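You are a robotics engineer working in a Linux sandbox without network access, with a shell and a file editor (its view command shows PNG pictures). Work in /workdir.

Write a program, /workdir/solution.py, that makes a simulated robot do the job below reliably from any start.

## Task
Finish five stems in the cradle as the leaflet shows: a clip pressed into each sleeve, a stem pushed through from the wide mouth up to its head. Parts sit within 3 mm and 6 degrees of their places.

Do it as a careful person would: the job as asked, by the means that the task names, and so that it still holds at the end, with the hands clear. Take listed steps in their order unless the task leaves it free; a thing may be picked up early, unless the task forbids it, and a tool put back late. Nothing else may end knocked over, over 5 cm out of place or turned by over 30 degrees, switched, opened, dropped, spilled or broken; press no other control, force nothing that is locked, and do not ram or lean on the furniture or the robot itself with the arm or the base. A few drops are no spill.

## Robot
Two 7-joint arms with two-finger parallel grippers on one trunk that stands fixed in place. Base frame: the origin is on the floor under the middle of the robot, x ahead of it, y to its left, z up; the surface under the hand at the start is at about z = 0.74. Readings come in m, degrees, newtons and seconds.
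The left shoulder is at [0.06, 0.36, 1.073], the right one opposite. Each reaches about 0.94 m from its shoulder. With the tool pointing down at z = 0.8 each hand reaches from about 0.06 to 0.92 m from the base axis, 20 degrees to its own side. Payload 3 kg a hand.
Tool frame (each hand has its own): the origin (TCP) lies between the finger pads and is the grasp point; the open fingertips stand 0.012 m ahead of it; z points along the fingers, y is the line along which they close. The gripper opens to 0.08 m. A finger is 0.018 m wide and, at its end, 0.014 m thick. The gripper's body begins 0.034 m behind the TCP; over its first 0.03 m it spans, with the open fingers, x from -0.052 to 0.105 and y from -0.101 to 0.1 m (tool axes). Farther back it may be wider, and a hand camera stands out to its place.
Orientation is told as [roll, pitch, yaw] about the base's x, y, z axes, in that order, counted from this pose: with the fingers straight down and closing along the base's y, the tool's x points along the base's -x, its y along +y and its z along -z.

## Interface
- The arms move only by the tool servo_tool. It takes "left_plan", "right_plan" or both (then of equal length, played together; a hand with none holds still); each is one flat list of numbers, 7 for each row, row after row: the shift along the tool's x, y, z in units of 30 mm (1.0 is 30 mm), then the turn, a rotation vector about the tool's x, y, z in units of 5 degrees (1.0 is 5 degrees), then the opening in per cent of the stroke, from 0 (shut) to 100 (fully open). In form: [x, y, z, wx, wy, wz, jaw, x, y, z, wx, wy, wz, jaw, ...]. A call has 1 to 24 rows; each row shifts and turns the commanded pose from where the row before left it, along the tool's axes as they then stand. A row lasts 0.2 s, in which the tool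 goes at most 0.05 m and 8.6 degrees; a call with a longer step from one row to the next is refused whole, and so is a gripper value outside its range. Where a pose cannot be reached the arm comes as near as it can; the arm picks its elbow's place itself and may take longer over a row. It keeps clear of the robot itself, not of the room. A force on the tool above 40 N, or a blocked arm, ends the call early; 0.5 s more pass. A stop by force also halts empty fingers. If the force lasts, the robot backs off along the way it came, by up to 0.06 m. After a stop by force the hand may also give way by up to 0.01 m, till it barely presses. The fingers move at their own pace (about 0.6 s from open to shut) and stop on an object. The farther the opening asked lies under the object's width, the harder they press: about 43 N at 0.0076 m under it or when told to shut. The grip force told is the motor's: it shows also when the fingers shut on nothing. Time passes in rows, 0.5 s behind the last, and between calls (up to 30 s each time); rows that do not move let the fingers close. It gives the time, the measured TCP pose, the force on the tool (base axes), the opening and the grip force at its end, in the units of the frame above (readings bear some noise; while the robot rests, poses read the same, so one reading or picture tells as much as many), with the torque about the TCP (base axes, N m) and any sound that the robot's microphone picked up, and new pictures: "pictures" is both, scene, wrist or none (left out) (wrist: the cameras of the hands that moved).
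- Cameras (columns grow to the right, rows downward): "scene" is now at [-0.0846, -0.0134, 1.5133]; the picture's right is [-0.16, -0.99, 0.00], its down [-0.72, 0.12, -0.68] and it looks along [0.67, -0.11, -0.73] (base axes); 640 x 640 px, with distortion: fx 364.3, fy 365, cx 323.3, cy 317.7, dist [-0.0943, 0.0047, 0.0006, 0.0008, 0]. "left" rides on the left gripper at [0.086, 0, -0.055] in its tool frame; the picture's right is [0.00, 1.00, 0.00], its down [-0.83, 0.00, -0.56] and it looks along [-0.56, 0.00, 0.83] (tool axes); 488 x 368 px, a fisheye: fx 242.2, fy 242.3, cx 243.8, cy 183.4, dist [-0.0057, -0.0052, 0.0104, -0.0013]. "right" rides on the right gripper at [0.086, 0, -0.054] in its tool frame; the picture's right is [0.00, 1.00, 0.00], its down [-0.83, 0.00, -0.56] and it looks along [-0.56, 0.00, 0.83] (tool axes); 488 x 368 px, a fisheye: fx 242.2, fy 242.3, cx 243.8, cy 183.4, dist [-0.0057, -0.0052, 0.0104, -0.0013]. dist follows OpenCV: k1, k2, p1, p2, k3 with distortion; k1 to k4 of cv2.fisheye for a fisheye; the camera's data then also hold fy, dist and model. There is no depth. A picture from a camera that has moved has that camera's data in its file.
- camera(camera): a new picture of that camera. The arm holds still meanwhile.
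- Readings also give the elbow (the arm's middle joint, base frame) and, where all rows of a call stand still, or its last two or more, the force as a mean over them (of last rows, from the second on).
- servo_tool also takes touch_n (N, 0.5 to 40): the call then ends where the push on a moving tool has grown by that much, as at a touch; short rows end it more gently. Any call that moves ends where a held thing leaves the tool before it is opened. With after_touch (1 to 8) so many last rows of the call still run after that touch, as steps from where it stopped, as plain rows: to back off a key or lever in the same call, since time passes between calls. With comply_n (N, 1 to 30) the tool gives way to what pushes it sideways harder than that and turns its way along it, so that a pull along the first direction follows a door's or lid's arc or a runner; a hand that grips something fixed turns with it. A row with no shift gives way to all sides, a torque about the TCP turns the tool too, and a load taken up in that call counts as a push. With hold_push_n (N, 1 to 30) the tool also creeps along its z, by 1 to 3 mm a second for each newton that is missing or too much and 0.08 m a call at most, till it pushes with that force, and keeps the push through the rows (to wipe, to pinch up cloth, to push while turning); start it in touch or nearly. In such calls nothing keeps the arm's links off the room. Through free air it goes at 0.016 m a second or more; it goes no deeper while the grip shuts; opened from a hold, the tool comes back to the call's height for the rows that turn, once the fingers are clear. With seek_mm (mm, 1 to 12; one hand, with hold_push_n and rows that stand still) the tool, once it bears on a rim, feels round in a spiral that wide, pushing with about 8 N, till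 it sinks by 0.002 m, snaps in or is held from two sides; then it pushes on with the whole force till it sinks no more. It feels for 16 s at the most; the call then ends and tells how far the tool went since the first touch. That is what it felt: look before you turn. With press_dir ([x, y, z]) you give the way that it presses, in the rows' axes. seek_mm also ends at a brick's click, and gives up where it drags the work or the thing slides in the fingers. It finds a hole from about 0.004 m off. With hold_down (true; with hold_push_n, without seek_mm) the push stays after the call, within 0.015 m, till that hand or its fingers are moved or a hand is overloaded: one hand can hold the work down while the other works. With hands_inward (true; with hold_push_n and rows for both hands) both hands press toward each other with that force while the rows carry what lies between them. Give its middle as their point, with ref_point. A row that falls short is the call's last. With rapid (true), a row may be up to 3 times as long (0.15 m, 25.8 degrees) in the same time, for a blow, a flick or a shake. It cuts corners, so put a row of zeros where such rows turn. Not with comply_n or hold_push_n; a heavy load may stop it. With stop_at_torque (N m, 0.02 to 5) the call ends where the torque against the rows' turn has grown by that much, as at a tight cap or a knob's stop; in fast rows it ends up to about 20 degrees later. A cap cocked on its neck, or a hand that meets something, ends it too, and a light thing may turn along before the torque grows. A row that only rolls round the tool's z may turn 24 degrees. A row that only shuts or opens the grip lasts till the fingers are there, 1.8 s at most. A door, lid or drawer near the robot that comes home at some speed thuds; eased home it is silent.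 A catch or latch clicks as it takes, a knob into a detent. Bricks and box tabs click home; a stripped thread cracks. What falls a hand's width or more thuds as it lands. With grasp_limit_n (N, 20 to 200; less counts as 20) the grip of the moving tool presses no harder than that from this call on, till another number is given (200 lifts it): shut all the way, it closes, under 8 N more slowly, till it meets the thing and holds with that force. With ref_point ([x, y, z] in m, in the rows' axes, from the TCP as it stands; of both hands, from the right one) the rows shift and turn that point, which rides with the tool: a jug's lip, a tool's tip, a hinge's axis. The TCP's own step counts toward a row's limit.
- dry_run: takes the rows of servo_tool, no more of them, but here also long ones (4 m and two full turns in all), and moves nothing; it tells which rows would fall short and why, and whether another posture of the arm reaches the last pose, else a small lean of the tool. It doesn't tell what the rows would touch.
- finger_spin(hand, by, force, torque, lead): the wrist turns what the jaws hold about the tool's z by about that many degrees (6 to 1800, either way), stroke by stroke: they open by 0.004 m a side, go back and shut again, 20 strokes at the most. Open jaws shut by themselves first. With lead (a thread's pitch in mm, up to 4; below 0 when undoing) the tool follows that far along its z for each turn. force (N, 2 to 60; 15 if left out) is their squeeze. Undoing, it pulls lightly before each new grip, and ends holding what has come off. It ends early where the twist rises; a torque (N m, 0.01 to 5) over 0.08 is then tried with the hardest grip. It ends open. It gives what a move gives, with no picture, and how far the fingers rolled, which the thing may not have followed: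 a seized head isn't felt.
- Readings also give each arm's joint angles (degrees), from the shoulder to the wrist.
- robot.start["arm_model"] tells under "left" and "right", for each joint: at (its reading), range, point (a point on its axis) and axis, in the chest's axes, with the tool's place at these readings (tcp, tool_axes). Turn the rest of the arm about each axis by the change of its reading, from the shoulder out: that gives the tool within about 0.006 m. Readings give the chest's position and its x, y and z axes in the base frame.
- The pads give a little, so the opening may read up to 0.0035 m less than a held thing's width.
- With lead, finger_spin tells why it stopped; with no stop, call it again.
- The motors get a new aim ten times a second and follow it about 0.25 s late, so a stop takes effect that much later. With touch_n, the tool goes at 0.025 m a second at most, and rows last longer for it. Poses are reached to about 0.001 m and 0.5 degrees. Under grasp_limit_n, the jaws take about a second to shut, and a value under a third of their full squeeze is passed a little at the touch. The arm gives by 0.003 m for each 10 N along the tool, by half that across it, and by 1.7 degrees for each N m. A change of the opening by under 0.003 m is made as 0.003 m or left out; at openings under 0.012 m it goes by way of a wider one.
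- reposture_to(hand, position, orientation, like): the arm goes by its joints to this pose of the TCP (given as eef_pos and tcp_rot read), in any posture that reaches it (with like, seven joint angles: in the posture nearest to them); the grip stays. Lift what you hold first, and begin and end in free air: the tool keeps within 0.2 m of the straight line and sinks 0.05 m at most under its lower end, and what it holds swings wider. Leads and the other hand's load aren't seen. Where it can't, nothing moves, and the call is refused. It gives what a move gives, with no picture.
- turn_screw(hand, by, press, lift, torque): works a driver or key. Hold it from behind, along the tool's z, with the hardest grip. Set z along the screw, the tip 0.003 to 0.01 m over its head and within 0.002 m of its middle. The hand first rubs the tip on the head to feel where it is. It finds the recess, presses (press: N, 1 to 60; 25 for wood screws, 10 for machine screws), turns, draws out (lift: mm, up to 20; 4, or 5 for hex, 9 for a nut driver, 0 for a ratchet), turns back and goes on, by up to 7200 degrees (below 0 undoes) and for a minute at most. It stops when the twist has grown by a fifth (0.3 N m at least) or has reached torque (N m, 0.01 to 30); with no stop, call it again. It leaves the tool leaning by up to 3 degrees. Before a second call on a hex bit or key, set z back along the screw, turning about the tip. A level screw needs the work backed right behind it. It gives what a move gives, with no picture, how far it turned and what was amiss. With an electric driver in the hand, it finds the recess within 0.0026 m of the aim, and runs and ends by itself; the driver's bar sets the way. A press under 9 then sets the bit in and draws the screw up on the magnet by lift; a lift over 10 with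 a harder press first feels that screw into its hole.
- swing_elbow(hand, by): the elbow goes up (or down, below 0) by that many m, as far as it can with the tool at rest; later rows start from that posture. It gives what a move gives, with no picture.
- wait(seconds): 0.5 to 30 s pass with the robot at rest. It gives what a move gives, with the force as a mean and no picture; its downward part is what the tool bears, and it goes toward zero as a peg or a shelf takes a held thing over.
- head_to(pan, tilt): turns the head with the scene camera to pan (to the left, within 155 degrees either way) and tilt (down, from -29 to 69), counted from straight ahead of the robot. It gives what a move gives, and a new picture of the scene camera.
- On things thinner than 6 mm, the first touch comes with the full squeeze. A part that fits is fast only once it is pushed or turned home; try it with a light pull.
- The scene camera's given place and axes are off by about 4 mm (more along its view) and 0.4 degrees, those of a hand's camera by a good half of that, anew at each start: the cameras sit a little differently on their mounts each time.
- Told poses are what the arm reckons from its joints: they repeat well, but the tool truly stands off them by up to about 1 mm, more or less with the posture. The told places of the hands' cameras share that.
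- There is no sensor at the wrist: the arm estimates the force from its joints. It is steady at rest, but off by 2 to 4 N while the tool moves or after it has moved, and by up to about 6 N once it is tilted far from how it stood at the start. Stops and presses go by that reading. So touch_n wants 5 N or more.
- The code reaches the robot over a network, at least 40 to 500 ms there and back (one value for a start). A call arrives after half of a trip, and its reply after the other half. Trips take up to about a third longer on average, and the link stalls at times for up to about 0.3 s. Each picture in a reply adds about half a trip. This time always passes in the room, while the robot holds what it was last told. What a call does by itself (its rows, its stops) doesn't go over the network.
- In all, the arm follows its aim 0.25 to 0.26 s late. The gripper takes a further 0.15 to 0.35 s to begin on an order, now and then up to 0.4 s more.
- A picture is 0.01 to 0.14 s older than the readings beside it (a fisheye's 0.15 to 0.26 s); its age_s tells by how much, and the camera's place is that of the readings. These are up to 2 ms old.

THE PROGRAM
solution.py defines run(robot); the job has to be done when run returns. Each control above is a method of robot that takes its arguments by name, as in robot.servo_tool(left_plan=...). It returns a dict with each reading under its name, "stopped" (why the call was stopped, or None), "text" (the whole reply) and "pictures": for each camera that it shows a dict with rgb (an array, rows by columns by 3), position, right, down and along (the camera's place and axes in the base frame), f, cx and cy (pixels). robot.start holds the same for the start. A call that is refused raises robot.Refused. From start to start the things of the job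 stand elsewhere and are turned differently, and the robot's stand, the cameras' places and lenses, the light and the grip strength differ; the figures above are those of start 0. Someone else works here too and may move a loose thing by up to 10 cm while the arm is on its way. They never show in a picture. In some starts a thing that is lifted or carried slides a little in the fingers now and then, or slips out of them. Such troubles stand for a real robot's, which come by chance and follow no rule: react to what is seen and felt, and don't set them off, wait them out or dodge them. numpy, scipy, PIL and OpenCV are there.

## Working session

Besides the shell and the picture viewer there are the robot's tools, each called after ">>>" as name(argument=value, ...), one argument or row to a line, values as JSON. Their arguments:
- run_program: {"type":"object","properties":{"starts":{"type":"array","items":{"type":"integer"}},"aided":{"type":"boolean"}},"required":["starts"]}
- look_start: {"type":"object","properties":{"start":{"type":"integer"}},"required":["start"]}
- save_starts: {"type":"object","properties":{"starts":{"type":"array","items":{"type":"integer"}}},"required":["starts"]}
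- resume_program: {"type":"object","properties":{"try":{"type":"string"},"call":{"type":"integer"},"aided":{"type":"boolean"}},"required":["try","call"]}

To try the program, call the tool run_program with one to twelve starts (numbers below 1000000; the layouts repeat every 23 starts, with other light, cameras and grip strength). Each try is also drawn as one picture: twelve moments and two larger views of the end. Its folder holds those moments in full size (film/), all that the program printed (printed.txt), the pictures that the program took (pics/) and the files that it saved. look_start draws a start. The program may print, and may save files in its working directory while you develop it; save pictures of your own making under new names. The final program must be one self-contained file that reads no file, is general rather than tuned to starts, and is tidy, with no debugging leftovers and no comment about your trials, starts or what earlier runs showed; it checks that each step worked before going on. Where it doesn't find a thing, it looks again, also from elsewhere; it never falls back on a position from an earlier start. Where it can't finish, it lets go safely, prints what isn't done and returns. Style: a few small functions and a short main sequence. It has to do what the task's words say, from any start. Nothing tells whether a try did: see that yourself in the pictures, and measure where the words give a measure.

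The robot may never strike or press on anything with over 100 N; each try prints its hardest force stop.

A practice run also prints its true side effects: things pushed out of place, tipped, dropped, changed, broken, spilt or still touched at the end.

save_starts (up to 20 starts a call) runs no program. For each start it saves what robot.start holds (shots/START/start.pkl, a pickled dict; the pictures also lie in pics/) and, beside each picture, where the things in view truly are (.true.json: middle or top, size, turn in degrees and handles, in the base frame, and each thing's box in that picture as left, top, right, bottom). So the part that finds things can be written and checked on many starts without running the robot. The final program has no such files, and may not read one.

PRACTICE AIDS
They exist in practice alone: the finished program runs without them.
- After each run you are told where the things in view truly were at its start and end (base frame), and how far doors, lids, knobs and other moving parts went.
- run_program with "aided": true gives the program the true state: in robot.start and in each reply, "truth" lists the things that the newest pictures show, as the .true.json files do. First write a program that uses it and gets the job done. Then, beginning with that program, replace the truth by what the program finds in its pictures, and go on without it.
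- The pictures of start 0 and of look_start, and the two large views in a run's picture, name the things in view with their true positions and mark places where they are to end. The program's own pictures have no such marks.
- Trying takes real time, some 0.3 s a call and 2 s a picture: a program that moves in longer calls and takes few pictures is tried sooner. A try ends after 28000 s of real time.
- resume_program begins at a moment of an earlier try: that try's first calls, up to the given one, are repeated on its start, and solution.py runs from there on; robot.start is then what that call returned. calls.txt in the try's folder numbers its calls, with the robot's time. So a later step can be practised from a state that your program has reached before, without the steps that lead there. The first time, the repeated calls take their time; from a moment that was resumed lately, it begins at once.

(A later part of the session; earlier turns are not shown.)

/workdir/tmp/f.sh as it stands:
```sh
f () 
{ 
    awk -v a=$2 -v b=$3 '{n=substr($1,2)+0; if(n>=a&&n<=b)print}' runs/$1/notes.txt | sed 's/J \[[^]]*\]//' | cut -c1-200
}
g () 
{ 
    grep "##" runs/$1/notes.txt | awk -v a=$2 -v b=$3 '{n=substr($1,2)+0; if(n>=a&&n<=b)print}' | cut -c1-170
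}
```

>>> run_program(
  starts=[11,12,13,18,20,22],
  aided=true,
)

```text
start 11: the program ran to its end; ended at 592 s after 360 calls; force stops 0; side effects: none; picture: runs/051_start11/film.png
truly, at the start (base frame, m): bare sleeve middle [0.766, 0.336, 0.748], turned -93.0 degrees; bare stem middle [0.789, -0.151, 0.755], turned -4.0 degrees; bare sleeve middle [0.847, 0.326, 0.748], turned 51.0 degrees; bare stem middle [0.784, -0.187, 0.755], turned -6.0 degrees; bare sleeve middle [0.59, 0.34, 0.748], turned 36.0 degrees; bare stem middle [0.78, -0.222, 0.755], turned -7.0 degrees; bare sleeve middle [0.732, 0.261, 0.748], turned 19.0 degrees; bare stem middle [0.776, -0.258, 0.755], turned -8.0 degrees; bare sleeve middle [0.882, 0.213, 0.748], turned 128.0 degrees; bare stem middle [0.772, -0.293, 0.755], turned -10.0 degrees; roller clip middle [0.648, 0.288, 0.742], turned -7.0 degrees; roller clip middle [0.563, 0.155, 0.742], turned 100.0 degrees; tied white cord middle [0.625, -0.148, 0.745]; tied white cord middle [0.62, -0.179, 0.745]; tied white cord middle [0.615, -0.214, 0.745]; tied white cord middle [0.61, -0.249, 0.744]
truly, at the end (base frame, m): bare sleeve middle [0.815, 0.034, 0.776], turned 90.0 degrees; bare stem middle [0.789, -0.151, 0.755], turned -4.0 degrees; bare sleeve middle [0.585, 0.241, 0.748], turned 20.0 degrees; bare stem middle [0.784, -0.187, 0.755], turned -6.0 degrees; bare sleeve middle [0.586, 0.215, 0.749], turned 15.0 degrees; bare stem middle [0.78, -0.222, 0.755], turned -7.0 degrees; bare sleeve middle [0.68, 0.033, 0.776], turned 90.0 degrees; bare stem middle [0.776, -0.258, 0.755], turned -8.0 degrees; bare sleeve middle [0.86, 0.033, 0.776], turned 90.0 degrees; bare stem middle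 [0.772, -0.293, 0.755], turned -10.0 degrees; roller clip middle [0.746, 0.119, 0.75], turned -27.0 degrees; roller clip middle [0.66, 0.249, 0.742], turned 69.0 degrees; roller clip middle [0.648, 0.288, 0.742], turned -7.0 degrees; roller clip middle [0.563, 0.155, 0.742], turned 100.0 degrees; roller clip middle [0.748, -0.048, 0.742], turned -136.0 degrees; flat brown box right lid wing middle [0.615, 0.6, 0.741], turned to 0.0 degrees (shut 90.0, open 0.0)
truly, parts that move: white tip turns from 0 (shut) to 90 (open) degrees: -5 at the start, -5 to -5 on the way, -5 at the end; white tip turns from 0 (shut) to 90 (open) degrees: 8 at the start, 8 to 8 on the way, 8 at the end; white tip turns from 0 (shut) to 90 (open) degrees: 3 at the start, 3 to 3 on the way, 3 at the end; white tip turns from 0 (shut) to 90 (open) degrees: -7 at the start, -7 to -7 on the way, -7 at the end; white tip turns from 0 (shut) to 90 (open) degrees: 4 at the start, 4 to 4 on the way, 4 at the end; flat brown box right lid wing turns from 90 (shut) to 0 (open) degrees: 0 at the start, 0 to 0 on the way, 0 at the end; flat brown box right back ear turns from 90 (shut) to 0 (open) degrees: 0 at the start, 0 to 0 on the way, 0 at the end; flat brown box lid flap turns from 90 (shut) to 0 (open) degrees: 0 at the start, 0 to 0 on the way, 0 at the end
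Not finished: no sleeve could be taken. Not in place: 2 sleeve(s), 5 clip(s).
[360] ## real 863

start 12: the program ran to its end; ended at 694 s after 382 calls; force stops 0; side effects: none; picture: runs/051_start12/film.png
truly, at the start (base frame, m): bare sleeve middle [0.68, 0.217, 0.748], turned -18.0 degrees; bare stem middle [0.72, -0.197, 0.755], turned -17.0 degrees; bare sleeve middle [0.79, 0.237, 0.748], turned 11.0 degrees; bare stem middle [0.708, -0.231, 0.755], turned -19.0 degrees; bare sleeve middle [0.817, 0.33, 0.748], turned -77.0 degrees; bare stem middle [0.696, -0.265, 0.755], turned -20.0 degrees; bare sleeve middle [0.804, 0.164, 0.748], turned 16.0 degrees; bare stem middle [0.684, -0.298, 0.755], turned -21.0 degrees; bare sleeve middle [0.88, 0.195, 0.748], turned 118.0 degrees; bare stem middle [0.671, -0.332, 0.755], turned -23.0 degrees; roller clip middle [0.706, 0.16, 0.742], turned 77.0 degrees; roller clip middle [0.627, 0.003, 0.742], turned 89.0 degrees; roller clip middle [0.588, 0.215, 0.742], turned -64.0 degrees; tied white cord middle [0.537, -0.219, 0.74]; tied white cord middle [0.549, -0.187, 0.744]; tied white cord middle [0.528, -0.251, 0.733]
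truly, at the end (base frame, m): bare sleeve middle [0.728, 0.059, 0.78], turned -157.0 degrees; bare stem middle [0.72, -0.197, 0.755], turned -17.0 degrees; bare sleeve middle [0.771, -0.067, 0.776], turned 90.0 degrees; bare stem middle [0.708, -0.231, 0.755], turned -19.0 degrees; bare sleeve middle [0.702, -0.054, 0.777], turned 88.0 degrees; bare stem middle [0.696, -0.265, 0.755], turned -20.0 degrees; bare sleeve middle [0.86, -0.066, 0.776], turned 90.0 degrees; bare stem middle [0.684, -0.298, 0.755], turned -21.0 degrees; bare sleeve middle [0.726, -0.067, 0.776], turned 90.0 degrees; bare stem middle [0.671, -0.332, 0.755], turned -23.0 degrees; roller clip middle [0.772, 0.116, 0.742], turned -100.0 degrees; roller clip middle [0.706, 0.16, 0.742], turned 77.0 degrees; roller clip middle [0.627, 0.003, 0.742], turned 89.0 degrees; roller clip middle [0.588, 0.215, 0.742], turned -64.0 degrees; roller clip middle [0.865, -0.179, 0.742], turned 37.0 degrees; flat brown box right back ear middle [0.604, 0.6, 0.741], turned to 0.0 degrees (shut 90.0, open 0.0)
truly, parts that move: white tip turns from 0 (shut) to 90 (open) degrees: 8 at the start, 4 to 8 on the way, 4 at the end; white tip turns from 0 (shut) to 90 (open) degrees: 8 at the start, 8 to 8 on the way, 8 at the end; white tip turns from 0 (shut) to 90 (open) degrees: 3 at the start, 3 to 3 on the way, 3 at the end; white tip turns from 0 (shut) to 90 (open) degrees: -7 at the start, -7 to -7 on the way, -7 at the end; white tip turns from 0 (shut) to 90 (open) degrees: 4 at the start, 4 to 4 on the way, 4 at the end; flat brown box right back ear turns from 90 (shut) to 0 (open) degrees: 0 at the start, 0 to 0 on the way, 0 at the end; flat brown box lid flap turns from 90 (shut) to 0 (open) degrees: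 0 at the start, 0 to 0 on the way, 0 at the end; flat brown box right lid wing turns from 90 (shut) to 0 (open) degrees: 0 at the start, 0 to 0 on the way, 0 at the end
Not finished: no sleeve could be taken. Not in place: 2 sleeve(s), 5 clip(s).
[382] ## real 956

start 13: the program ran to its end; ended at 466 s after 302 calls; force stops 0; side effects: none; picture: runs/051_start13/film.png
truly, at the start (base frame, m): bare sleeve middle [0.606, 0.25, 0.748], turned 10.0 degrees; bare stem middle [0.814, -0.148, 0.755], turned 2.0 degrees; bare sleeve middle [0.729, 0.238, 0.748], turned -99.0 degrees; bare stem middle [0.814, -0.184, 0.755], turned 0.0 degrees; bare sleeve middle [0.695, 0.317, 0.748], turned -165.0 degrees; bare stem middle [0.813, -0.219, 0.755], turned -1.0 degrees; bare sleeve middle [0.84, 0.34, 0.748], turned 110.0 degrees; bare stem middle [0.813, -0.255, 0.755], turned -2.0 degrees; bare sleeve middle [0.578, 0.333, 0.748], turned 138.0 degrees; bare stem middle [0.812, -0.291, 0.755], turned -4.0 degrees; clip bar middle [0.597, 0.083, 0.746], turned -90.0 degrees; tied white cord middle [0.646, -0.264, 0.744]; tied white cord middle [0.648, -0.229, 0.745]; tied white cord middle [0.645, -0.296, 0.744]; tied white cord middle [0.649, -0.194, 0.745]; tied white cord middle [0.651, -0.162, 0.745]
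truly, at the end (base frame, m): bare sleeve middle [0.606, 0.249, 0.748], turned 8.0 degrees; bare stem middle [0.814, -0.148, 0.755], turned 2.0 degrees; bare sleeve middle [0.815, 0.033, 0.776], turned 90.0 degrees; bare stem middle [0.814, -0.184, 0.755], turned 0.0 degrees; bare sleeve middle [0.769, 0.033, 0.776], turned 90.0 degrees; bare stem middle [0.813, -0.219, 0.755], turned -1.0 degrees; bare sleeve middle [0.86, 0.033, 0.776], turned 90.0 degrees; bare stem middle [0.813, -0.255, 0.755], turned -2.0 degrees; bare sleeve middle [0.634, 0.272, 0.75], turned 179.0 degrees; bare stem middle [0.812, -0.291, 0.755], turned -4.0 degrees; roller clip middle [0.648, -0.047, 0.742], turned -120.0 degrees; roller clip middle [0.833, -0.04, 0.742], turned 73.0 degrees; roller clip middle [0.755, -0.076, 0.742], turned -167.0 degrees; roller clip middle [0.676, -0.104, 0.742], turned 139.0 degrees; roller clip middle [0.616, -0.056, 0.742], turned -79.0 degrees; flat brown box right lid wing middle [0.614, 0.601, 0.741], turned to 0.0 degrees (shut 90.0, open 0.0)
truly, parts that move: flat brown box right lid wing turns from 90 (shut) to 0 (open) degrees: 0 at the start, 0 to 0 on the way, 0 at the end; flat brown box right back ear turns from 90 (shut) to 0 (open) degrees: 0 at the start, 0 to 0 on the way, 0 at the end; flat brown box lid flap turns from 90 (shut) to 0 (open) degrees: 0 at the start, 0 to 0 on the way, 0 at the end; white tip turns from 0 (shut) to 90 (open) degrees: -5 at the start, -5 to 4 on the way, 4 at the end
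Not finished: no sleeve could be taken. Not in place: 2 sleeve(s), 5 clip(s).
[302] ## real 694

start 18: the program ran to its end; ended at 1151 s after 698 calls; force stops 0; side effects: none; picture: runs/051_start18/film.png
truly, at the start (base frame, m): bare sleeve middle [0.807, 0.313, 0.748], turned 1.0 degrees; bare stem middle [0.828, -0.153, 0.755], turned 3.0 degrees; bare sleeve middle [0.588, 0.361, 0.748], turned 156.0 degrees; bare stem middle [0.829, -0.189, 0.755], turned 1.0 degrees; bare sleeve middle [0.888, 0.397, 0.748], turned 146.0 degrees; bare stem middle [0.829, -0.225, 0.755], turned 0.0 degrees; bare sleeve middle [0.719, 0.333, 0.748], turned -98.0 degrees; bare stem middle [0.829, -0.26, 0.755], turned -1.0 degrees; bare sleeve middle [0.848, -0.078, 0.748], turned -30.0 degrees; bare stem middle [0.83, -0.296, 0.755], turned -3.0 degrees; roller clip middle [0.555, 0.237, 0.742], turned -20.0 degrees; roller clip middle [0.636, -0.004, 0.742], turned -66.0 degrees; tied white cord middle [0.665, -0.17, 0.745]; tied white cord middle [0.664, -0.202, 0.745]; tied white cord middle [0.664, -0.237, 0.745]; tied white cord middle [0.663, -0.272, 0.744]
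truly, at the end (base frame, m): bare sleeve middle [0.86, 0.034, 0.776], turned 90.0 degrees; bare stem middle [0.828, -0.153, 0.755], turned 3.0 degrees; bare sleeve middle [0.815, 0.034, 0.776], turned 90.0 degrees; bare stem middle [0.829, -0.189, 0.755], turned 1.0 degrees; bare sleeve middle [0.68, 0.033, 0.776], turned 90.0 degrees; bare stem middle [0.829, -0.225, 0.755], turned 0.0 degrees; bare sleeve middle [0.725, 0.033, 0.776], turned 90.0 degrees; bare stem middle [0.829, -0.26, 0.755], turned -1.0 degrees; bare sleeve middle [0.77, 0.034, 0.776], turned 90.0 degrees; bare stem middle [0.83, -0.296, 0.755], turned -3.0 degrees; roller clip middle [0.725, 0.035, 0.784], turned 90.0 degrees; roller clip middle [0.815, 0.036, 0.784], turned 90.0 degrees; roller clip middle [0.77, 0.036, 0.784], turned 91.0 degrees; roller clip middle [0.68, 0.035, 0.784], turned 90.0 degrees; roller clip middle [0.86, 0.036, 0.784], turned 90.0 degrees; flat brown box right lid wing middle [0.614, 0.601, 0.741], turned to 0.0 degrees (shut 90.0, open 0.0)
truly, parts that move: white tip turns from 0 (shut) to 90 (open) degrees: -5 at the start, -5 to -5 on the way, -5 at the end; white tip turns from 0 (shut) to 90 (open) degrees: 8 at the start, 8 to 8 on the way, 8 at the end; white tip turns from 0 (shut) to 90 (open) degrees: 3 at the start, 3 to 3 on the way, 3 at the end; white tip turns from 0 (shut) to 90 (open) degrees: 4 at the start, 4 to 4 on the way, 4 at the end; white tip turns from 0 (shut) to 90 (open) degrees: 4 at the start, 4 to 4 on the way, 4 at the end; white tip turns from 0 (shut) to 90 (open) degrees: -7 at the start, -7 to -7 on the way, -7 at the end; flat brown box right lid wing turns from 90 (shut) to 0 (open) degrees: 0 at the start, 0 to 0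 on the way, 0 at the end; flat brown box right back ear turns from 90 (shut) to 0 (open) degrees: 0 at the start, 0 to 0 on the way, 0 at the end
[698] ## real 1499

start 20: the program ran to its end; ended at 1610 s after 1011 calls; force stops 0; side effects: none; picture: runs/051_start20/film.png
truly, at the start (base frame, m): bare sleeve middle [0.589, 0.33, 0.748], turned 29.0 degrees; bare stem middle [0.775, -0.064, 0.755], turned -9.0 degrees; bare sleeve middle [0.635, 0.468, 0.748], turned 158.0 degrees; bare stem middle [0.768, -0.099, 0.755], turned -11.0 degrees; bare sleeve middle [0.818, 0.376, 0.748], turned 160.0 degrees; bare stem middle [0.76, -0.134, 0.755], turned -12.0 degrees; bare sleeve middle [0.687, 0.274, 0.748], turned 7.0 degrees; bare stem middle [0.753, -0.169, 0.755], turned -13.0 degrees; bare sleeve middle [0.793, 0.289, 0.748], turned -44.0 degrees; bare stem middle [0.746, -0.204, 0.755], turned -15.0 degrees; roller clip middle [0.561, -0.096, 0.742], turned 59.0 degrees; roller clip middle [0.582, -0.033, 0.742], turned -46.0 degrees; roller clip middle [0.612, 0.251, 0.742], turned -96.0 degrees; tied white cord middle [0.588, -0.146, 0.744]; tied white cord middle [0.596, -0.112, 0.745]; tied white cord middle [0.581, -0.177, 0.744]
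truly, at the end (base frame, m): bare sleeve middle [0.68, 0.084, 0.776], turned 90.0 degrees; bare stem middle [0.775, -0.064, 0.755], turned -9.0 degrees; bare sleeve middle [0.86, 0.084, 0.776], turned 90.0 degrees; bare stem middle [0.768, -0.099, 0.755], turned -11.0 degrees; bare sleeve middle [0.77, 0.084, 0.776], turned 90.0 degrees; bare stem middle [0.76, -0.134, 0.755], turned -12.0 degrees; bare sleeve middle [0.815, 0.084, 0.776], turned 90.0 degrees; bare stem middle [0.753, -0.169, 0.755], turned -13.0 degrees; bare sleeve middle [0.725, 0.083, 0.776], turned 90.0 degrees; bare stem middle [0.746, -0.204, 0.755], turned -15.0 degrees; roller clip middle [0.68, 0.086, 0.784], turned 90.0 degrees; roller clip middle [0.77, 0.086, 0.784], turned 90.0 degrees; roller clip middle [0.784, 0.067, 0.766], turned 168.0 degrees; roller clip middle [0.86, 0.086, 0.784], turned 90.0 degrees; roller clip middle [0.815, 0.086, 0.784], turned 90.0 degrees; flat brown box right lid wing middle [0.614, 0.651, 0.741], turned to 0.0 degrees (shut 90.0, open 0.0)
truly, parts that move: white tip turns from 0 (shut) to 90 (open) degrees: -5 at the start, -5 to -5 on the way, -5 at the end; white tip turns from 0 (shut) to 90 (open) degrees: 8 at the start, 8 to 8 on the way, 8 at the end; white tip turns from 0 (shut) to 90 (open) degrees: 3 at the start, 3 to 3 on the way, 3 at the end; white tip turns from 0 (shut) to 90 (open) degrees: -7 at the start, -7 to -7 on the way, -7 at the end; white tip turns from 0 (shut) to 90 (open) degrees: 4 at the start, 4 to 4 on the way, 4 at the end; flat brown box right lid wing turns from 90 (shut) to 0 (open) degrees: 0 at the start, 0 to 0 on the way, 0 at the end; flat brown box lid flap turns from 90 (shut) to 0 (open) degrees: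 0 at the start, 0 to 0 on the way, 0 at the end; flat brown box lid turns from 90 (shut) to 0 (open) degrees: 0 at the start, 0 to 0 on the way, 0 at the end
Not finished: no clip could be taken. Not in place: 1 clip(s).
[1011] ## real 2038

start 22: the program ran to its end; ended at 1310 s after 919 calls; force stops 0; side effects: none; picture: runs/051_start22/film.png
truly, at the start (base frame, m): bare sleeve middle [0.616, 0.36, 0.748], turned 116.0 degrees; bare stem middle [0.709, -0.095, 0.755], turned 14.0 degrees; bare sleeve middle [0.709, 0.422, 0.748], turned 66.0 degrees; bare stem middle [0.716, -0.13, 0.755], turned 12.0 degrees; bare sleeve middle [0.743, 0.297, 0.748], turned 172.0 degrees; bare stem middle [0.722, -0.165, 0.755], turned 11.0 degrees; bare sleeve middle [0.902, 0.451, 0.748], turned 30.0 degrees; bare stem middle [0.729, -0.201, 0.755], turned 10.0 degrees; bare sleeve middle [0.696, 0.353, 0.748], turned 174.0 degrees; bare stem middle [0.736, -0.236, 0.755], turned 8.0 degrees; tied white cord middle [0.557, -0.172, 0.744]; tied white cord middle [0.552, -0.141, 0.744]; tied white cord middle [0.562, -0.207, 0.744]; tied white cord middle [0.567, -0.242, 0.744]; tied white cord middle [0.573, -0.273, 0.744]; stem rest middle [0.736, -0.163, 0.746], turned -79.0 degrees
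truly, at the end (base frame, m): bare sleeve middle [0.86, 0.083, 0.776], turned 90.0 degrees; bare stem middle [0.709, -0.095, 0.755], turned 14.0 degrees; bare sleeve middle [0.68, 0.083, 0.776], turned 90.0 degrees; bare stem middle [0.716, -0.13, 0.755], turned 12.0 degrees; bare sleeve middle [0.77, 0.083, 0.776], turned 90.0 degrees; bare stem middle [0.722, -0.165, 0.755], turned 11.0 degrees; bare sleeve middle [0.815, 0.084, 0.776], turned 90.0 degrees; bare stem middle [0.729, -0.201, 0.755], turned 10.0 degrees; bare sleeve middle [0.726, 0.139, 0.771], turned 79.0 degrees; bare stem middle [0.736, -0.236, 0.755], turned 8.0 degrees; roller clip middle [0.807, 0.328, 0.742], turned -129.0 degrees; roller clip middle [0.634, -0.02, 0.742], turned 131.0 degrees; roller clip middle [0.641, 0.017, 0.742], turned 129.0 degrees; roller clip middle [0.789, 0.14, 0.75], turned 45.0 degrees; roller clip middle [0.795, -0.007, 0.742], turned -32.0 degrees; flat brown box right lid wing middle [0.614, 0.651, 0.741], turned to 0.0 degrees (shut 90.0, open 0.0)
truly, parts that move: flat brown box right lid wing turns from 90 (shut) to 0 (open) degrees: 0 at the start, 0 to 0 on the way, 0 at the end; white tip turns from 0 (shut) to 90 (open) degrees: -5 at the start, -5 to -5 on the way, -5 at the end; white tip turns from 0 (shut) to 90 (open) degrees: 8 at the start, 8 to 8 on the way, 8 at the end; white tip turns from 0 (shut) to 90 (open) degrees: 3 at the start, 3 to 3 on the way, 3 at the end; white tip turns from 0 (shut) to 90 (open) degrees: -7 at the start, -7 to -7 on the way, -7 at the end; white tip turns from 0 (shut) to 90 (open) degrees: 4 at the start, 4 to 4 on the way, 4 at the end; flat brown box lid flap turns from 90 (shut) to 0 (open) degrees: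 0 at the start, 0 to 0 on the way, 0 at the end; white tip turns from 0 (shut) to 90 (open) degrees: 4 at the start, -5 to 4 on the way, 4 at the end
Not finished: no sleeve could be taken. Not in place: 1 sleeve(s), 5 clip(s).
[919] ## real 1681
```

```bash
cd /workdir; . tmp/f.sh; for s in 11 13; do echo == $s; grep "## bar" runs/051_start$s/notes.txt | cut -c1-150; g 051_start$s 30 999 | grep -v "in_hand\|## press \|seat_sleeve \[\|recover\|MISHAP" | cut -c1-125 | awk 'NR<=42'; done
```

```text
== 11
[33] ## bar [(array([597.8,  83.9, 740. ]), 90, np.float32(0.4))] [597.  83. 746.] y-90.0 t0 z[0.74, 0.752]
[33] ## bar [(array([597.8,  83.9, 740. ]), 90, np.float32(0.4))] [597.  83. 746.] y-90.0 t0 z[0.74, 0.752]
[36] ## inspect sleeve [848.1 327.1 747.9] 51 s0.69 err [ 1.1  1.1 -0.1] -0 t0 left 12s
[36] ## plan 2.1 left [-90.   0.  -0.] o80 -> sleeve [590.  233.5 747.9] 30 0s
[42] ## take True gap 67.9 16s
[43] ## CHAOS drop 68 [589.4 234.2 812.8]
[46] ## check_sleeves [None, None, None, None, None] 0s
[49] ## inspect sleeve [765.  336.4 747.9] -93 s0.68 err [-1.   0.4 -0.1] -0 t0 left 7s
[49] ## plan 2.8 left [ 0. 15.  0.] o28 -> sleeve [590.  -66.5 747.9] 0 0s
[59] ## take True gap 18.5 19s
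[68] ## inspect sleeve [590.  -66.4 747.9] 0 s0.72 err [-1.   0.6 -0.1] -1 t0 left 7s
[68] ## plan 0.5 right [90. 25.  0.] o80 -> GOAL [816.   33.4 775.5] 90 0s
[72] ## inspect sleeve [591.6 -66.8 747.9] 0 s0.60 err [ 0.6  0.2 -0.1] -1 t0 right 16s
[72] ## plan 0.5 right [90. 25.  0.] o80 -> GOAL [816.   33.4 775.5] 90 0s
[79] ## take True gap 67.5 16s
[80] ## CHAOS drop 68 [665.9 -31.5 817.8]
[83] ## check_sleeves [None, None, None, None, None] 0s
[87] ## inspect sleeve [882.6 213.5 747.9] 128 s0.69 err [ 0.6  0.5 -0.1] 0 t0 left 15s
[87] ## plan 1.9 left [90. 25.  0.] o80 -> GOAL [861.   33.4 775.5] 90 0s
[92] ## take True gap 67.5 12s
[108] ## inspect sleeve [732.9 261.4 747.9] 19 s0.66 err [ 0.9  0.4 -0.1] 0 t0 left 7s
[108] ## plan 0.5 left [-90.  25.  -0.] o80 -> GOAL [681.   33.7 775.5] 90 0s
[115] ## take True gap 67.5 16s
[116] ## CHAOS drop 68 [718.8 190.4 818. ]
[122] ## check_sleeves [[0.1, -0.1], None, None, None, None] 10s
[125] ## inspect sleeve [613.3 -57.5 747.9] 8 s0.67 err [ 1.3  0.5 -0.1] 0 t0 left 8s
[125] ## plan 0.9 right [90. 25.  0.] o80 -> GOAL [816.   33.4 775.5] 90 0s
[129] ## inspect sleeve [613.3 -58.2 747.9] 8 s0.62 err [ 1.3 -0.2 -0.1] 0 t0 right 15s
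[129] ## plan 0.9 right [90. 25.  0.] o80 -> GOAL [816.   33.4 775.5] 90 0s
[135] ## take True gap 67.5 13s
[161] ## inspect sleeve [732.9 260.9 747.9] 19 s0.62 err [ 0.9  0.9 -0.1] -0 t0 right 5s
[161] ## plan 0.5 left [-90.  25.  -0.] o80 -> GOAL [681.   33.7 775.5] 90 0s
[166] ## inspect sleeve [733.1 261.1 747.9] 19 s0.67 err [ 1.1  1.1 -0.1] -0 t0 left 13s
[166] ## plan 0.5 left [-90.  25.  -0.] o80 -> GOAL [681.   33.7 775.5] 90 0s
[172] ## take True gap 67.5 13s
[190] ## inspect sleeve [589.6 340.7 747.9] 35 s0.72 err [-0.4  0.7 -0.1] -1 t0 left 6s
[190] ## plan 0.6 left [-90.  25.  -0.] o80 -> sleeve [590.  -66.5 747.9] 0 0s
[197] ## take True gap 67.5 14s
[198] ## CHAOS drop 68 [591.5  78.6 816.1]
[210] ## check_sleeves [[-0.2, -0.1], [0.8, -0.3], None, None, [0.2, 0.1]] 18s
[216] ## inspect GONE sleeve [590.  231.8 747.9] 0.47 11s
[301] ## inspect GONE sleeve [740.7 -10.6 755.9] 0.47 18s
[360] ## END bare sleeve [860  33 776] y90 t0 | [815  34 776] y90 t0 | [680  33 776] y90 t0 | [586 215 749] y15 t138 | [585 2
== 13
[33] ## bar [(array([596.5,  83.6, 740. ]), 90, np.float32(0.34))] [597.  83. 746.] y-90.0 t0 z[0.74, 0.752]
[33] ## bar [(array([596.5,  83.6, 740. ]), 90, np.float32(0.34))] [597.  83. 746.] y-90.0 t0 z[0.74, 0.752]
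[36] ## inspect sleeve [839.5 339.8 747.9] 110 s0.60 err [-0.5 -0.2 -0.1] -0 t0 left 13s
[36] ## plan 0.8 left [90. 35.  0.] o80 -> GOAL [859.4  33.4 775.5] 90 0s
[42] ## take True gap 67.7 18s
[54] ## inspect sleeve [578.5 333.4 747.9] 138 s0.65 err [ 0.5  0.4 -0.1] 0 t0 left 8s
[54] ## plan 0.5 left [90. 25.  0.] o80 -> GOAL [814.4  33.5 775.5] 90 0s
[60] ## take True gap 67.7 14s
[61] ## CHAOS drop 68 [693.1 181.9 816.5]
[67] ## check_sleeves [[0.0, -0.7], None, None, None, None] 8s
[70] ## inspect sleeve [729.2 237.7 747.9] -99 s0.57 err [ 0.2 -0.3 -0.1] 0 t0 left 6s
[70] ## plan 2.0 left [90. 25.  0.] o80 -> GOAL [814.4  33.5 775.5] 90 0s
[76] ## take True gap 67.7 16s
[93] ## inspect GONE sleeve [633.  272.5 747.9] 0.53 14s
[96] ## inspect sleeve [695.3 317.3 747.9] -165 s0.57 err [ 0.3  0.3 -0.1] 0 t0 left 5s
[96] ## plan 0.5 left [90. 25.  0.] o80 -> GOAL [769.4  33.5 775.5] 90 0s
[105] ## take True gap 67.7 19s
[106] ## CHAOS drop 68 [736.1 154.2 817.5]
[115] ## check_sleeves [[0.3, -0.8], [-0.2, -0.4], None, None, None] 15s
[118] ## inspect sleeve [714.1 223.  747.9] 159 s0.63 err [ 0.1  0.  -0.1] -0 t0 left 6s
[118] ## plan 0.5 left [90. 25.  0.] o80 -> GOAL [769.4  33.5 775.5] 90 0s
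[124] ## take True gap 67.7 13s
[197] ## inspect GONE sleeve [604.7 249.6 747.9] 0.62 13s
[229] ## inspect GONE sleeve [605.6 249.3 747.9] 0.52 13s
[238] ## inspect GONE sleeve [634.3 271.6 747.9] 0.48 14s
[270] ## inspect GONE sleeve [604.7 249.4 747.9] 0.63 13s
[302] ## END bare sleeve [860  33 776] y90 t0 | [815  33 776] y90 t0 | [769  33 776] y90 t0 | [634 272 750] y179 t23 | [606 2
[302] ## END roller clip [833 -40 742] y73 t0 | [755 -76 742] y-167 t0 | [ 676 -104  742] y139 t0 | [648 -47 742] y-120 t0 | 
[302] ## END bare stem [ 814 -148  755] y2 t0 | [ 814 -184  755] y0 t0 | [ 813 -219  755] y-1 t0 | [ 813 -255  755] y-2 t0 | 
[302] ## real 694
```

```bash
cd /workdir; . tmp/f.sh; for s in 12 22; do echo == $s; grep "## bar" runs/051_start$s/notes.txt | cut -c1-150; g 051_start$s 30 999 | grep -v "in_hand\|## press \|seat_sleeve \[\|recover\|MISHAP" | cut -c1-125 | awk 'NR<=62'; done
```

```text
== 12
[33] ## bar [(array([602.4,  39.7, 740. ]), 67, np.float32(0.48))] none
[33] ## bar [(array([602.4,  39.7, 740. ]), 67, np.float32(0.48))] none
[36] ## inspect sleeve [804.5 165.1 747.9] 16 s0.68 err [ 0.5  1.1 -0.1] 0 t0 left 13s
[36] ## plan 2.2 left [-90.   0.  -0.] o80 -> sleeve [570.  153.5 747.9] 30 0s
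[42] ## take True gap 67.8 17s
[51] ## inspect sleeve [569.4 153.5 747.9] 30 s0.69 err [-0.6  0.5 -0.1] 0 t0 left 7s
[51] ## plan 0.5 right [90. 25.  0.] o80 -> GOAL [860.7 -66.5 775.5] 90 0s
[55] ## inspect sleeve [569.9 153.  747.9] 30 s0.63 err [-0.1  0.  -0.1] -0 t0 right 16s
[55] ## plan 0.5 right [90. 25.  0.] o80 -> GOAL [860.7 -66.5 775.5] 90 0s
[63] ## take True gap 67.8 18s
[86] ## inspect sleeve [680.5 216.8 747.9] -19 s0.61 err [ 0.5 -0.2 -0.1] -1 t0 right 7s
[86] ## plan 0.5 left [90. 25.  0.] o80 -> GOAL [770.7 -66.5 775.5] 90 0s
[90] ## inspect sleeve [680.1 216.9 747.9] -18 s0.74 err [ 0.1 -0.1 -0.1] -0 t0 left 16s
[90] ## plan 0.5 left [90. 25.  0.] o80 -> GOAL [770.7 -66.5 775.5] 90 0s
[99] ## take True gap 67.8 23s
[100] ## CHAOS drop 68 [735.3  37.9 816. ]
[106] ## check_sleeves [[0.4, -0.1], None, None, None, None] 9s
[109] ## inspect sleeve [790.9 236.6 747.9] 11 s0.66 err [ 0.9 -0.4 -0.1] 0 t0 left 11s
[109] ## plan 0.6 left [-90.  25.  -0.] o80 -> sleeve [670.  233.5 747.9] 0 0s
[115] ## take True gap 67.8 17s
[124] ## inspect sleeve [669.3 235.1 747.9] 0 s0.72 err [ 0.3  0.1 -0.1] 0 t0 left 6s
[124] ## plan 0.5 left [90. 25.  0.] o80 -> GOAL [770.7 -66.5 775.5] 90 0s
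[132] ## take True gap 67.8 18s
[147] ## inspect sleeve [881.2 194.7 747.9] 117 s0.61 err [ 1.2 -0.3 -0.1] -1 t0 left 6s
[147] ## plan 0.5 left [90. 25.  0.] o80 -> GOAL [725.7 -66.4 775.5] 90 0s
[152] ## take True gap 67.8 12s
[165] ## inspect sleeve [817.2 330.2 747.9] -77 s0.61 err [ 0.2  0.2 -0.1] -0 t0 left 7s
[165] ## plan 0.6 left [-90.  25.  -0.] o80 -> sleeve [570.  153.5 747.9] 60 0s
[171] ## take True gap 67.8 12s
[172] ## CHAOS drop 68 [572.4 151.6 817.2]
[185] ## check_sleeves [[0.3, 0.3], None, [-0.5, 0.1], [-0.4, 0.1], None] 26s
[188] ## inspect sleeve [576.5 157.3 747.9] 56 s0.63 err [ 0.5  0.3 -0.1] -0 t0 right 6s
[188] ## plan 0.5 right [-90.  25.  -0.] o80 -> GOAL [680.7 -66.4 775.5] 90 0s
[198] ## take True gap 67.8 23s
[199] ## CHAOS drop 68 [683.6 -66.5 818. ]
[211] ## check_sleeves [[0.3, 0.4], None, [-0.5, 0.1], [-0.2, -0.1], None] 22s
[217] ## inspect GONE sleeve [700.5 -53.9 775.5] 0.59 10s
[223] ## inspect GONE sleeve [745.3  90.  747.9] 0.52 11s
[254] ## inspect GONE sleeve [700.7 -55.5 775.5] 0.69 16s
[286] ## inspect GONE sleeve [703.4 -49.7 775.5] 0.53 17s
[318] ## inspect GONE sleeve [700.2 -55.7 775.5] 0.71 12s
[351] ## inspect GONE sleeve [701.4 -52.3 775.5] 0.52 11s
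[382] ## END bare sleeve [860 -66 776] y90 t0 | [771 -67 776] y90 t0 | [728  59 780] y-157 t0 | [726 -67 776] y90 t1 | [702 -
[382] ## END roller clip [ 865 -179  742] y37 t0 | [772 116 742] y-100 t0 | [706 160 742] y77 t0 | [627   3 742] y89 t0 | [58
[382] ## END bare stem [ 720 -197  755] y-17 t0 | [ 708 -231  755] y-19 t0 | [ 696 -265  755] y-20 t0 | [ 684 -298  755] y-21
[382] ## real 956
== 22
[33] ## bar [(array([596.2, 133.8, 740. ]), 90, np.float32(0.41))] [597. 133. 746.] y-90.0 t0 z[0.74, 0.752]
[33] ## bar [(array([596.2, 133.8, 740. ]), 90, np.float32(0.41))] [597. 133. 746.] y-90.0 t0 z[0.74, 0.752]
[36] ## inspect sleeve [695.  353.6 747.9] 174 s0.71 err [-1.   0.6 -0.1] 0 t0 left 14s
[36] ## plan 0.9 left [90. 25.  0.] o80 -> GOAL [859.5  84.  775.5] 90 0s
[43] ## take True gap 67.8 14s
[44] ## CHAOS drop 68 [767.4 228.9 816.4]
[47] ## check_sleeves [None, None, None, None, None] 0s
[50] ## inspect sleeve [615.8 360.7 747.9] 116 s0.72 err [-0.2  0.7 -0.1] -0 t0 left 6s
[50] ## plan 0.5 left [90. 25.  0.] o80 -> GOAL [859.5  84.  775.5] 90 0s
[55] ## take True gap 67.8 13s
[68] ## inspect sleeve [901.7 451.6 747.9] 30 s0.63 err [-0.3  0.6 -0.1] 0 t0 left 8s
[68] ## plan 2.8 left [180.  25.   0.] o28 -> sleeve [570.  -16.4 747.9] 90 0s
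[73] ## take True gap 18.4 12s
[74] ## CHAOS drop 18 [569.8 -41.1 816.8]
[80] ## check_sleeves [[-0.3, 0.1], None, None, None, None] 8s
[86] ## inspect sleeve on its left [533.2 -31.5 747.9] 90 s0.70 err [-0.8  0.5 -0.1] 0 t180 left 15s
[86] ## plan 0.0 left [90. 45.  0.] o80 -> sleeve [533.2 -31.5 747.9] 90 0s
[91] ## take True gap 67.8 13s
[107] ## inspect sleeve on its left [534.4 -30.6 747.9] 91 s0.60 err [ 0.4  1.4 -1.1] 1 t138 left 12s
[107] ## plan 0.0 left [90. 45.  0.] o80 -> sleeve [534.4 -30.6 747.9] 91 0s
[112] ## take True gap 67.8 13s
[130] ## inspect sleeve on its left [537.6 -30.9 747.9] 91 s0.59 err [-0.4  1.1 -3.1] 1 t90 left 10s
[130] ## plan 0.0 left [90. 45.  0.] o80 -> sleeve [537.6 -30.9 747.9] 91 0s
[135] ## take True gap 68.0 11s
[149] ## inspect sleeve on its left [540.  -29.4 747.9] 89 s0.62 err [-0.   0.6 -1.1] 0 t42 left 8s
[149] ## plan 0.0 left [90. 45.  0.] o80 -> sleeve [540.  -29.4 747.9] 89 0s
[156] ## take True gap 67.8 12s
[167] ## inspect sleeve [540.2 -28.3 747.9] 90 s0.69 err [ 0.2  0.7 -0.1] 0 t0 left 4s
[167] ## plan 0.5 left [90. 25.  0.] o80 -> GOAL [814.5  83.8 775.5] 90 0s
[173] ## take True gap 67.8 10s
[195] ## inspect sleeve [709.3 422.8 747.9] 67 s0.64 err [ 0.3  0.8 -0.1] 1 t0 left 6s
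[195] ## plan 0.5 left [-90.  25.  -0.] o80 -> GOAL [679.5  83.3 775.5] 90 0s
[201] ## take True gap 67.8 15s
[221] ## inspect GONE sleeve [741.7 298.6 747.9] 0.46 15s
[227] ## inspect GONE sleeve [725.  303.  747.9] 0.52 10s
[236] ## inspect GONE sleeve [725.3 302.8 747.9] 0.52 15s
[242] ## inspect GONE sleeve [724.8 303.  747.9] 0.51 10s
[249] ## inspect GONE sleeve [724.9 302.8 747.9] 0.52 11s
[255] ## inspect GONE sleeve [724.8 303.1 747.9] 0.51 11s
[261] ## inspect GONE sleeve [725.1 302.8 747.9] 0.52 11s
[270] ## inspect GONE sleeve [725.1 303.2 747.9] 0.52 13s
[273] ## inspect sleeve [723.4 301.7 747.9] 158 s0.47 err [ -2.6  -1.3 -17.1] -0 t0 left 5s
[273] ## plan 1.5 left [90. 35.  0.] o80 -> GOAL [769.5  83.6 775.5] 90 0s
[278] ## take False gap 79.7 12s
[313] ## inspect GONE sleeve [742.5 296.7 747.9] 0.53 22s
[316] ## inspect sleeve [722.1 305.2 747.9] 158 s0.49 err [ -3.9   1.2 -17.1] 0 t0 left 5s
[316] ## plan 1.5 left [90. 25.  0.] o80 -> GOAL [769.5  83.6 775.5] 90 0s
[321] ## take False gap 79.7 11s
[327] ## inspect sleeve [743.6 301.3 747.9] 174 s0.71 err [-0.4  1.3 -0.1] -0 t0 left 11s
[327] ## plan 1.1 left [90. 35.  0.] o80 -> GOAL [769.5  83.6 775.5] 90 0s
[333] ## take True gap 67.5 11s
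[382] ## inspect sleeve on its left [731.3 345.2 747.9] 167 s0.72 err [-0.7  0.2 -0.1] 0 t180 left 9s
[382] ## plan 0.0 left [90. 45.  0.] o80 -> sleeve [731.3 345.2 747.9] 167 0s
[389] ## take True gap 67.8 10s
[406] ## inspect sleeve on its left [730.8 345.4 747.9] 167 s0.65 err [-1.2  0.4 -1.1] -0 t138 left 7s
[406] ## plan 0.0 left [90. 45.  0.] o80 -> sleeve [730.8 345.4 747.9] 167 0s
[412] ## take True gap 67.8 9s
[429] ## inspect sleeve on its left [732.1 347.  747.9] 167 s0.64 err [-0.9  0.  -3.1] 0 t90 left 7s
[429] ## plan 0.0 left [90. 45.  0.] o80 -> sleeve [732.1 347.  747.9] 167 0s
[434] ## take True gap 68.0 7s
[449] ## inspect sleeve on its left [732.2 349.6 747.9] 166 s0.65 err [-0.8  0.6 -1.1] 0 t42 left 8s
[449] ## plan 0.0 left [90. 45.  0.] o80 -> sleeve [732.2 349.6 747.9] 166 0s
[454] ## take True gap 67.8 8s
```

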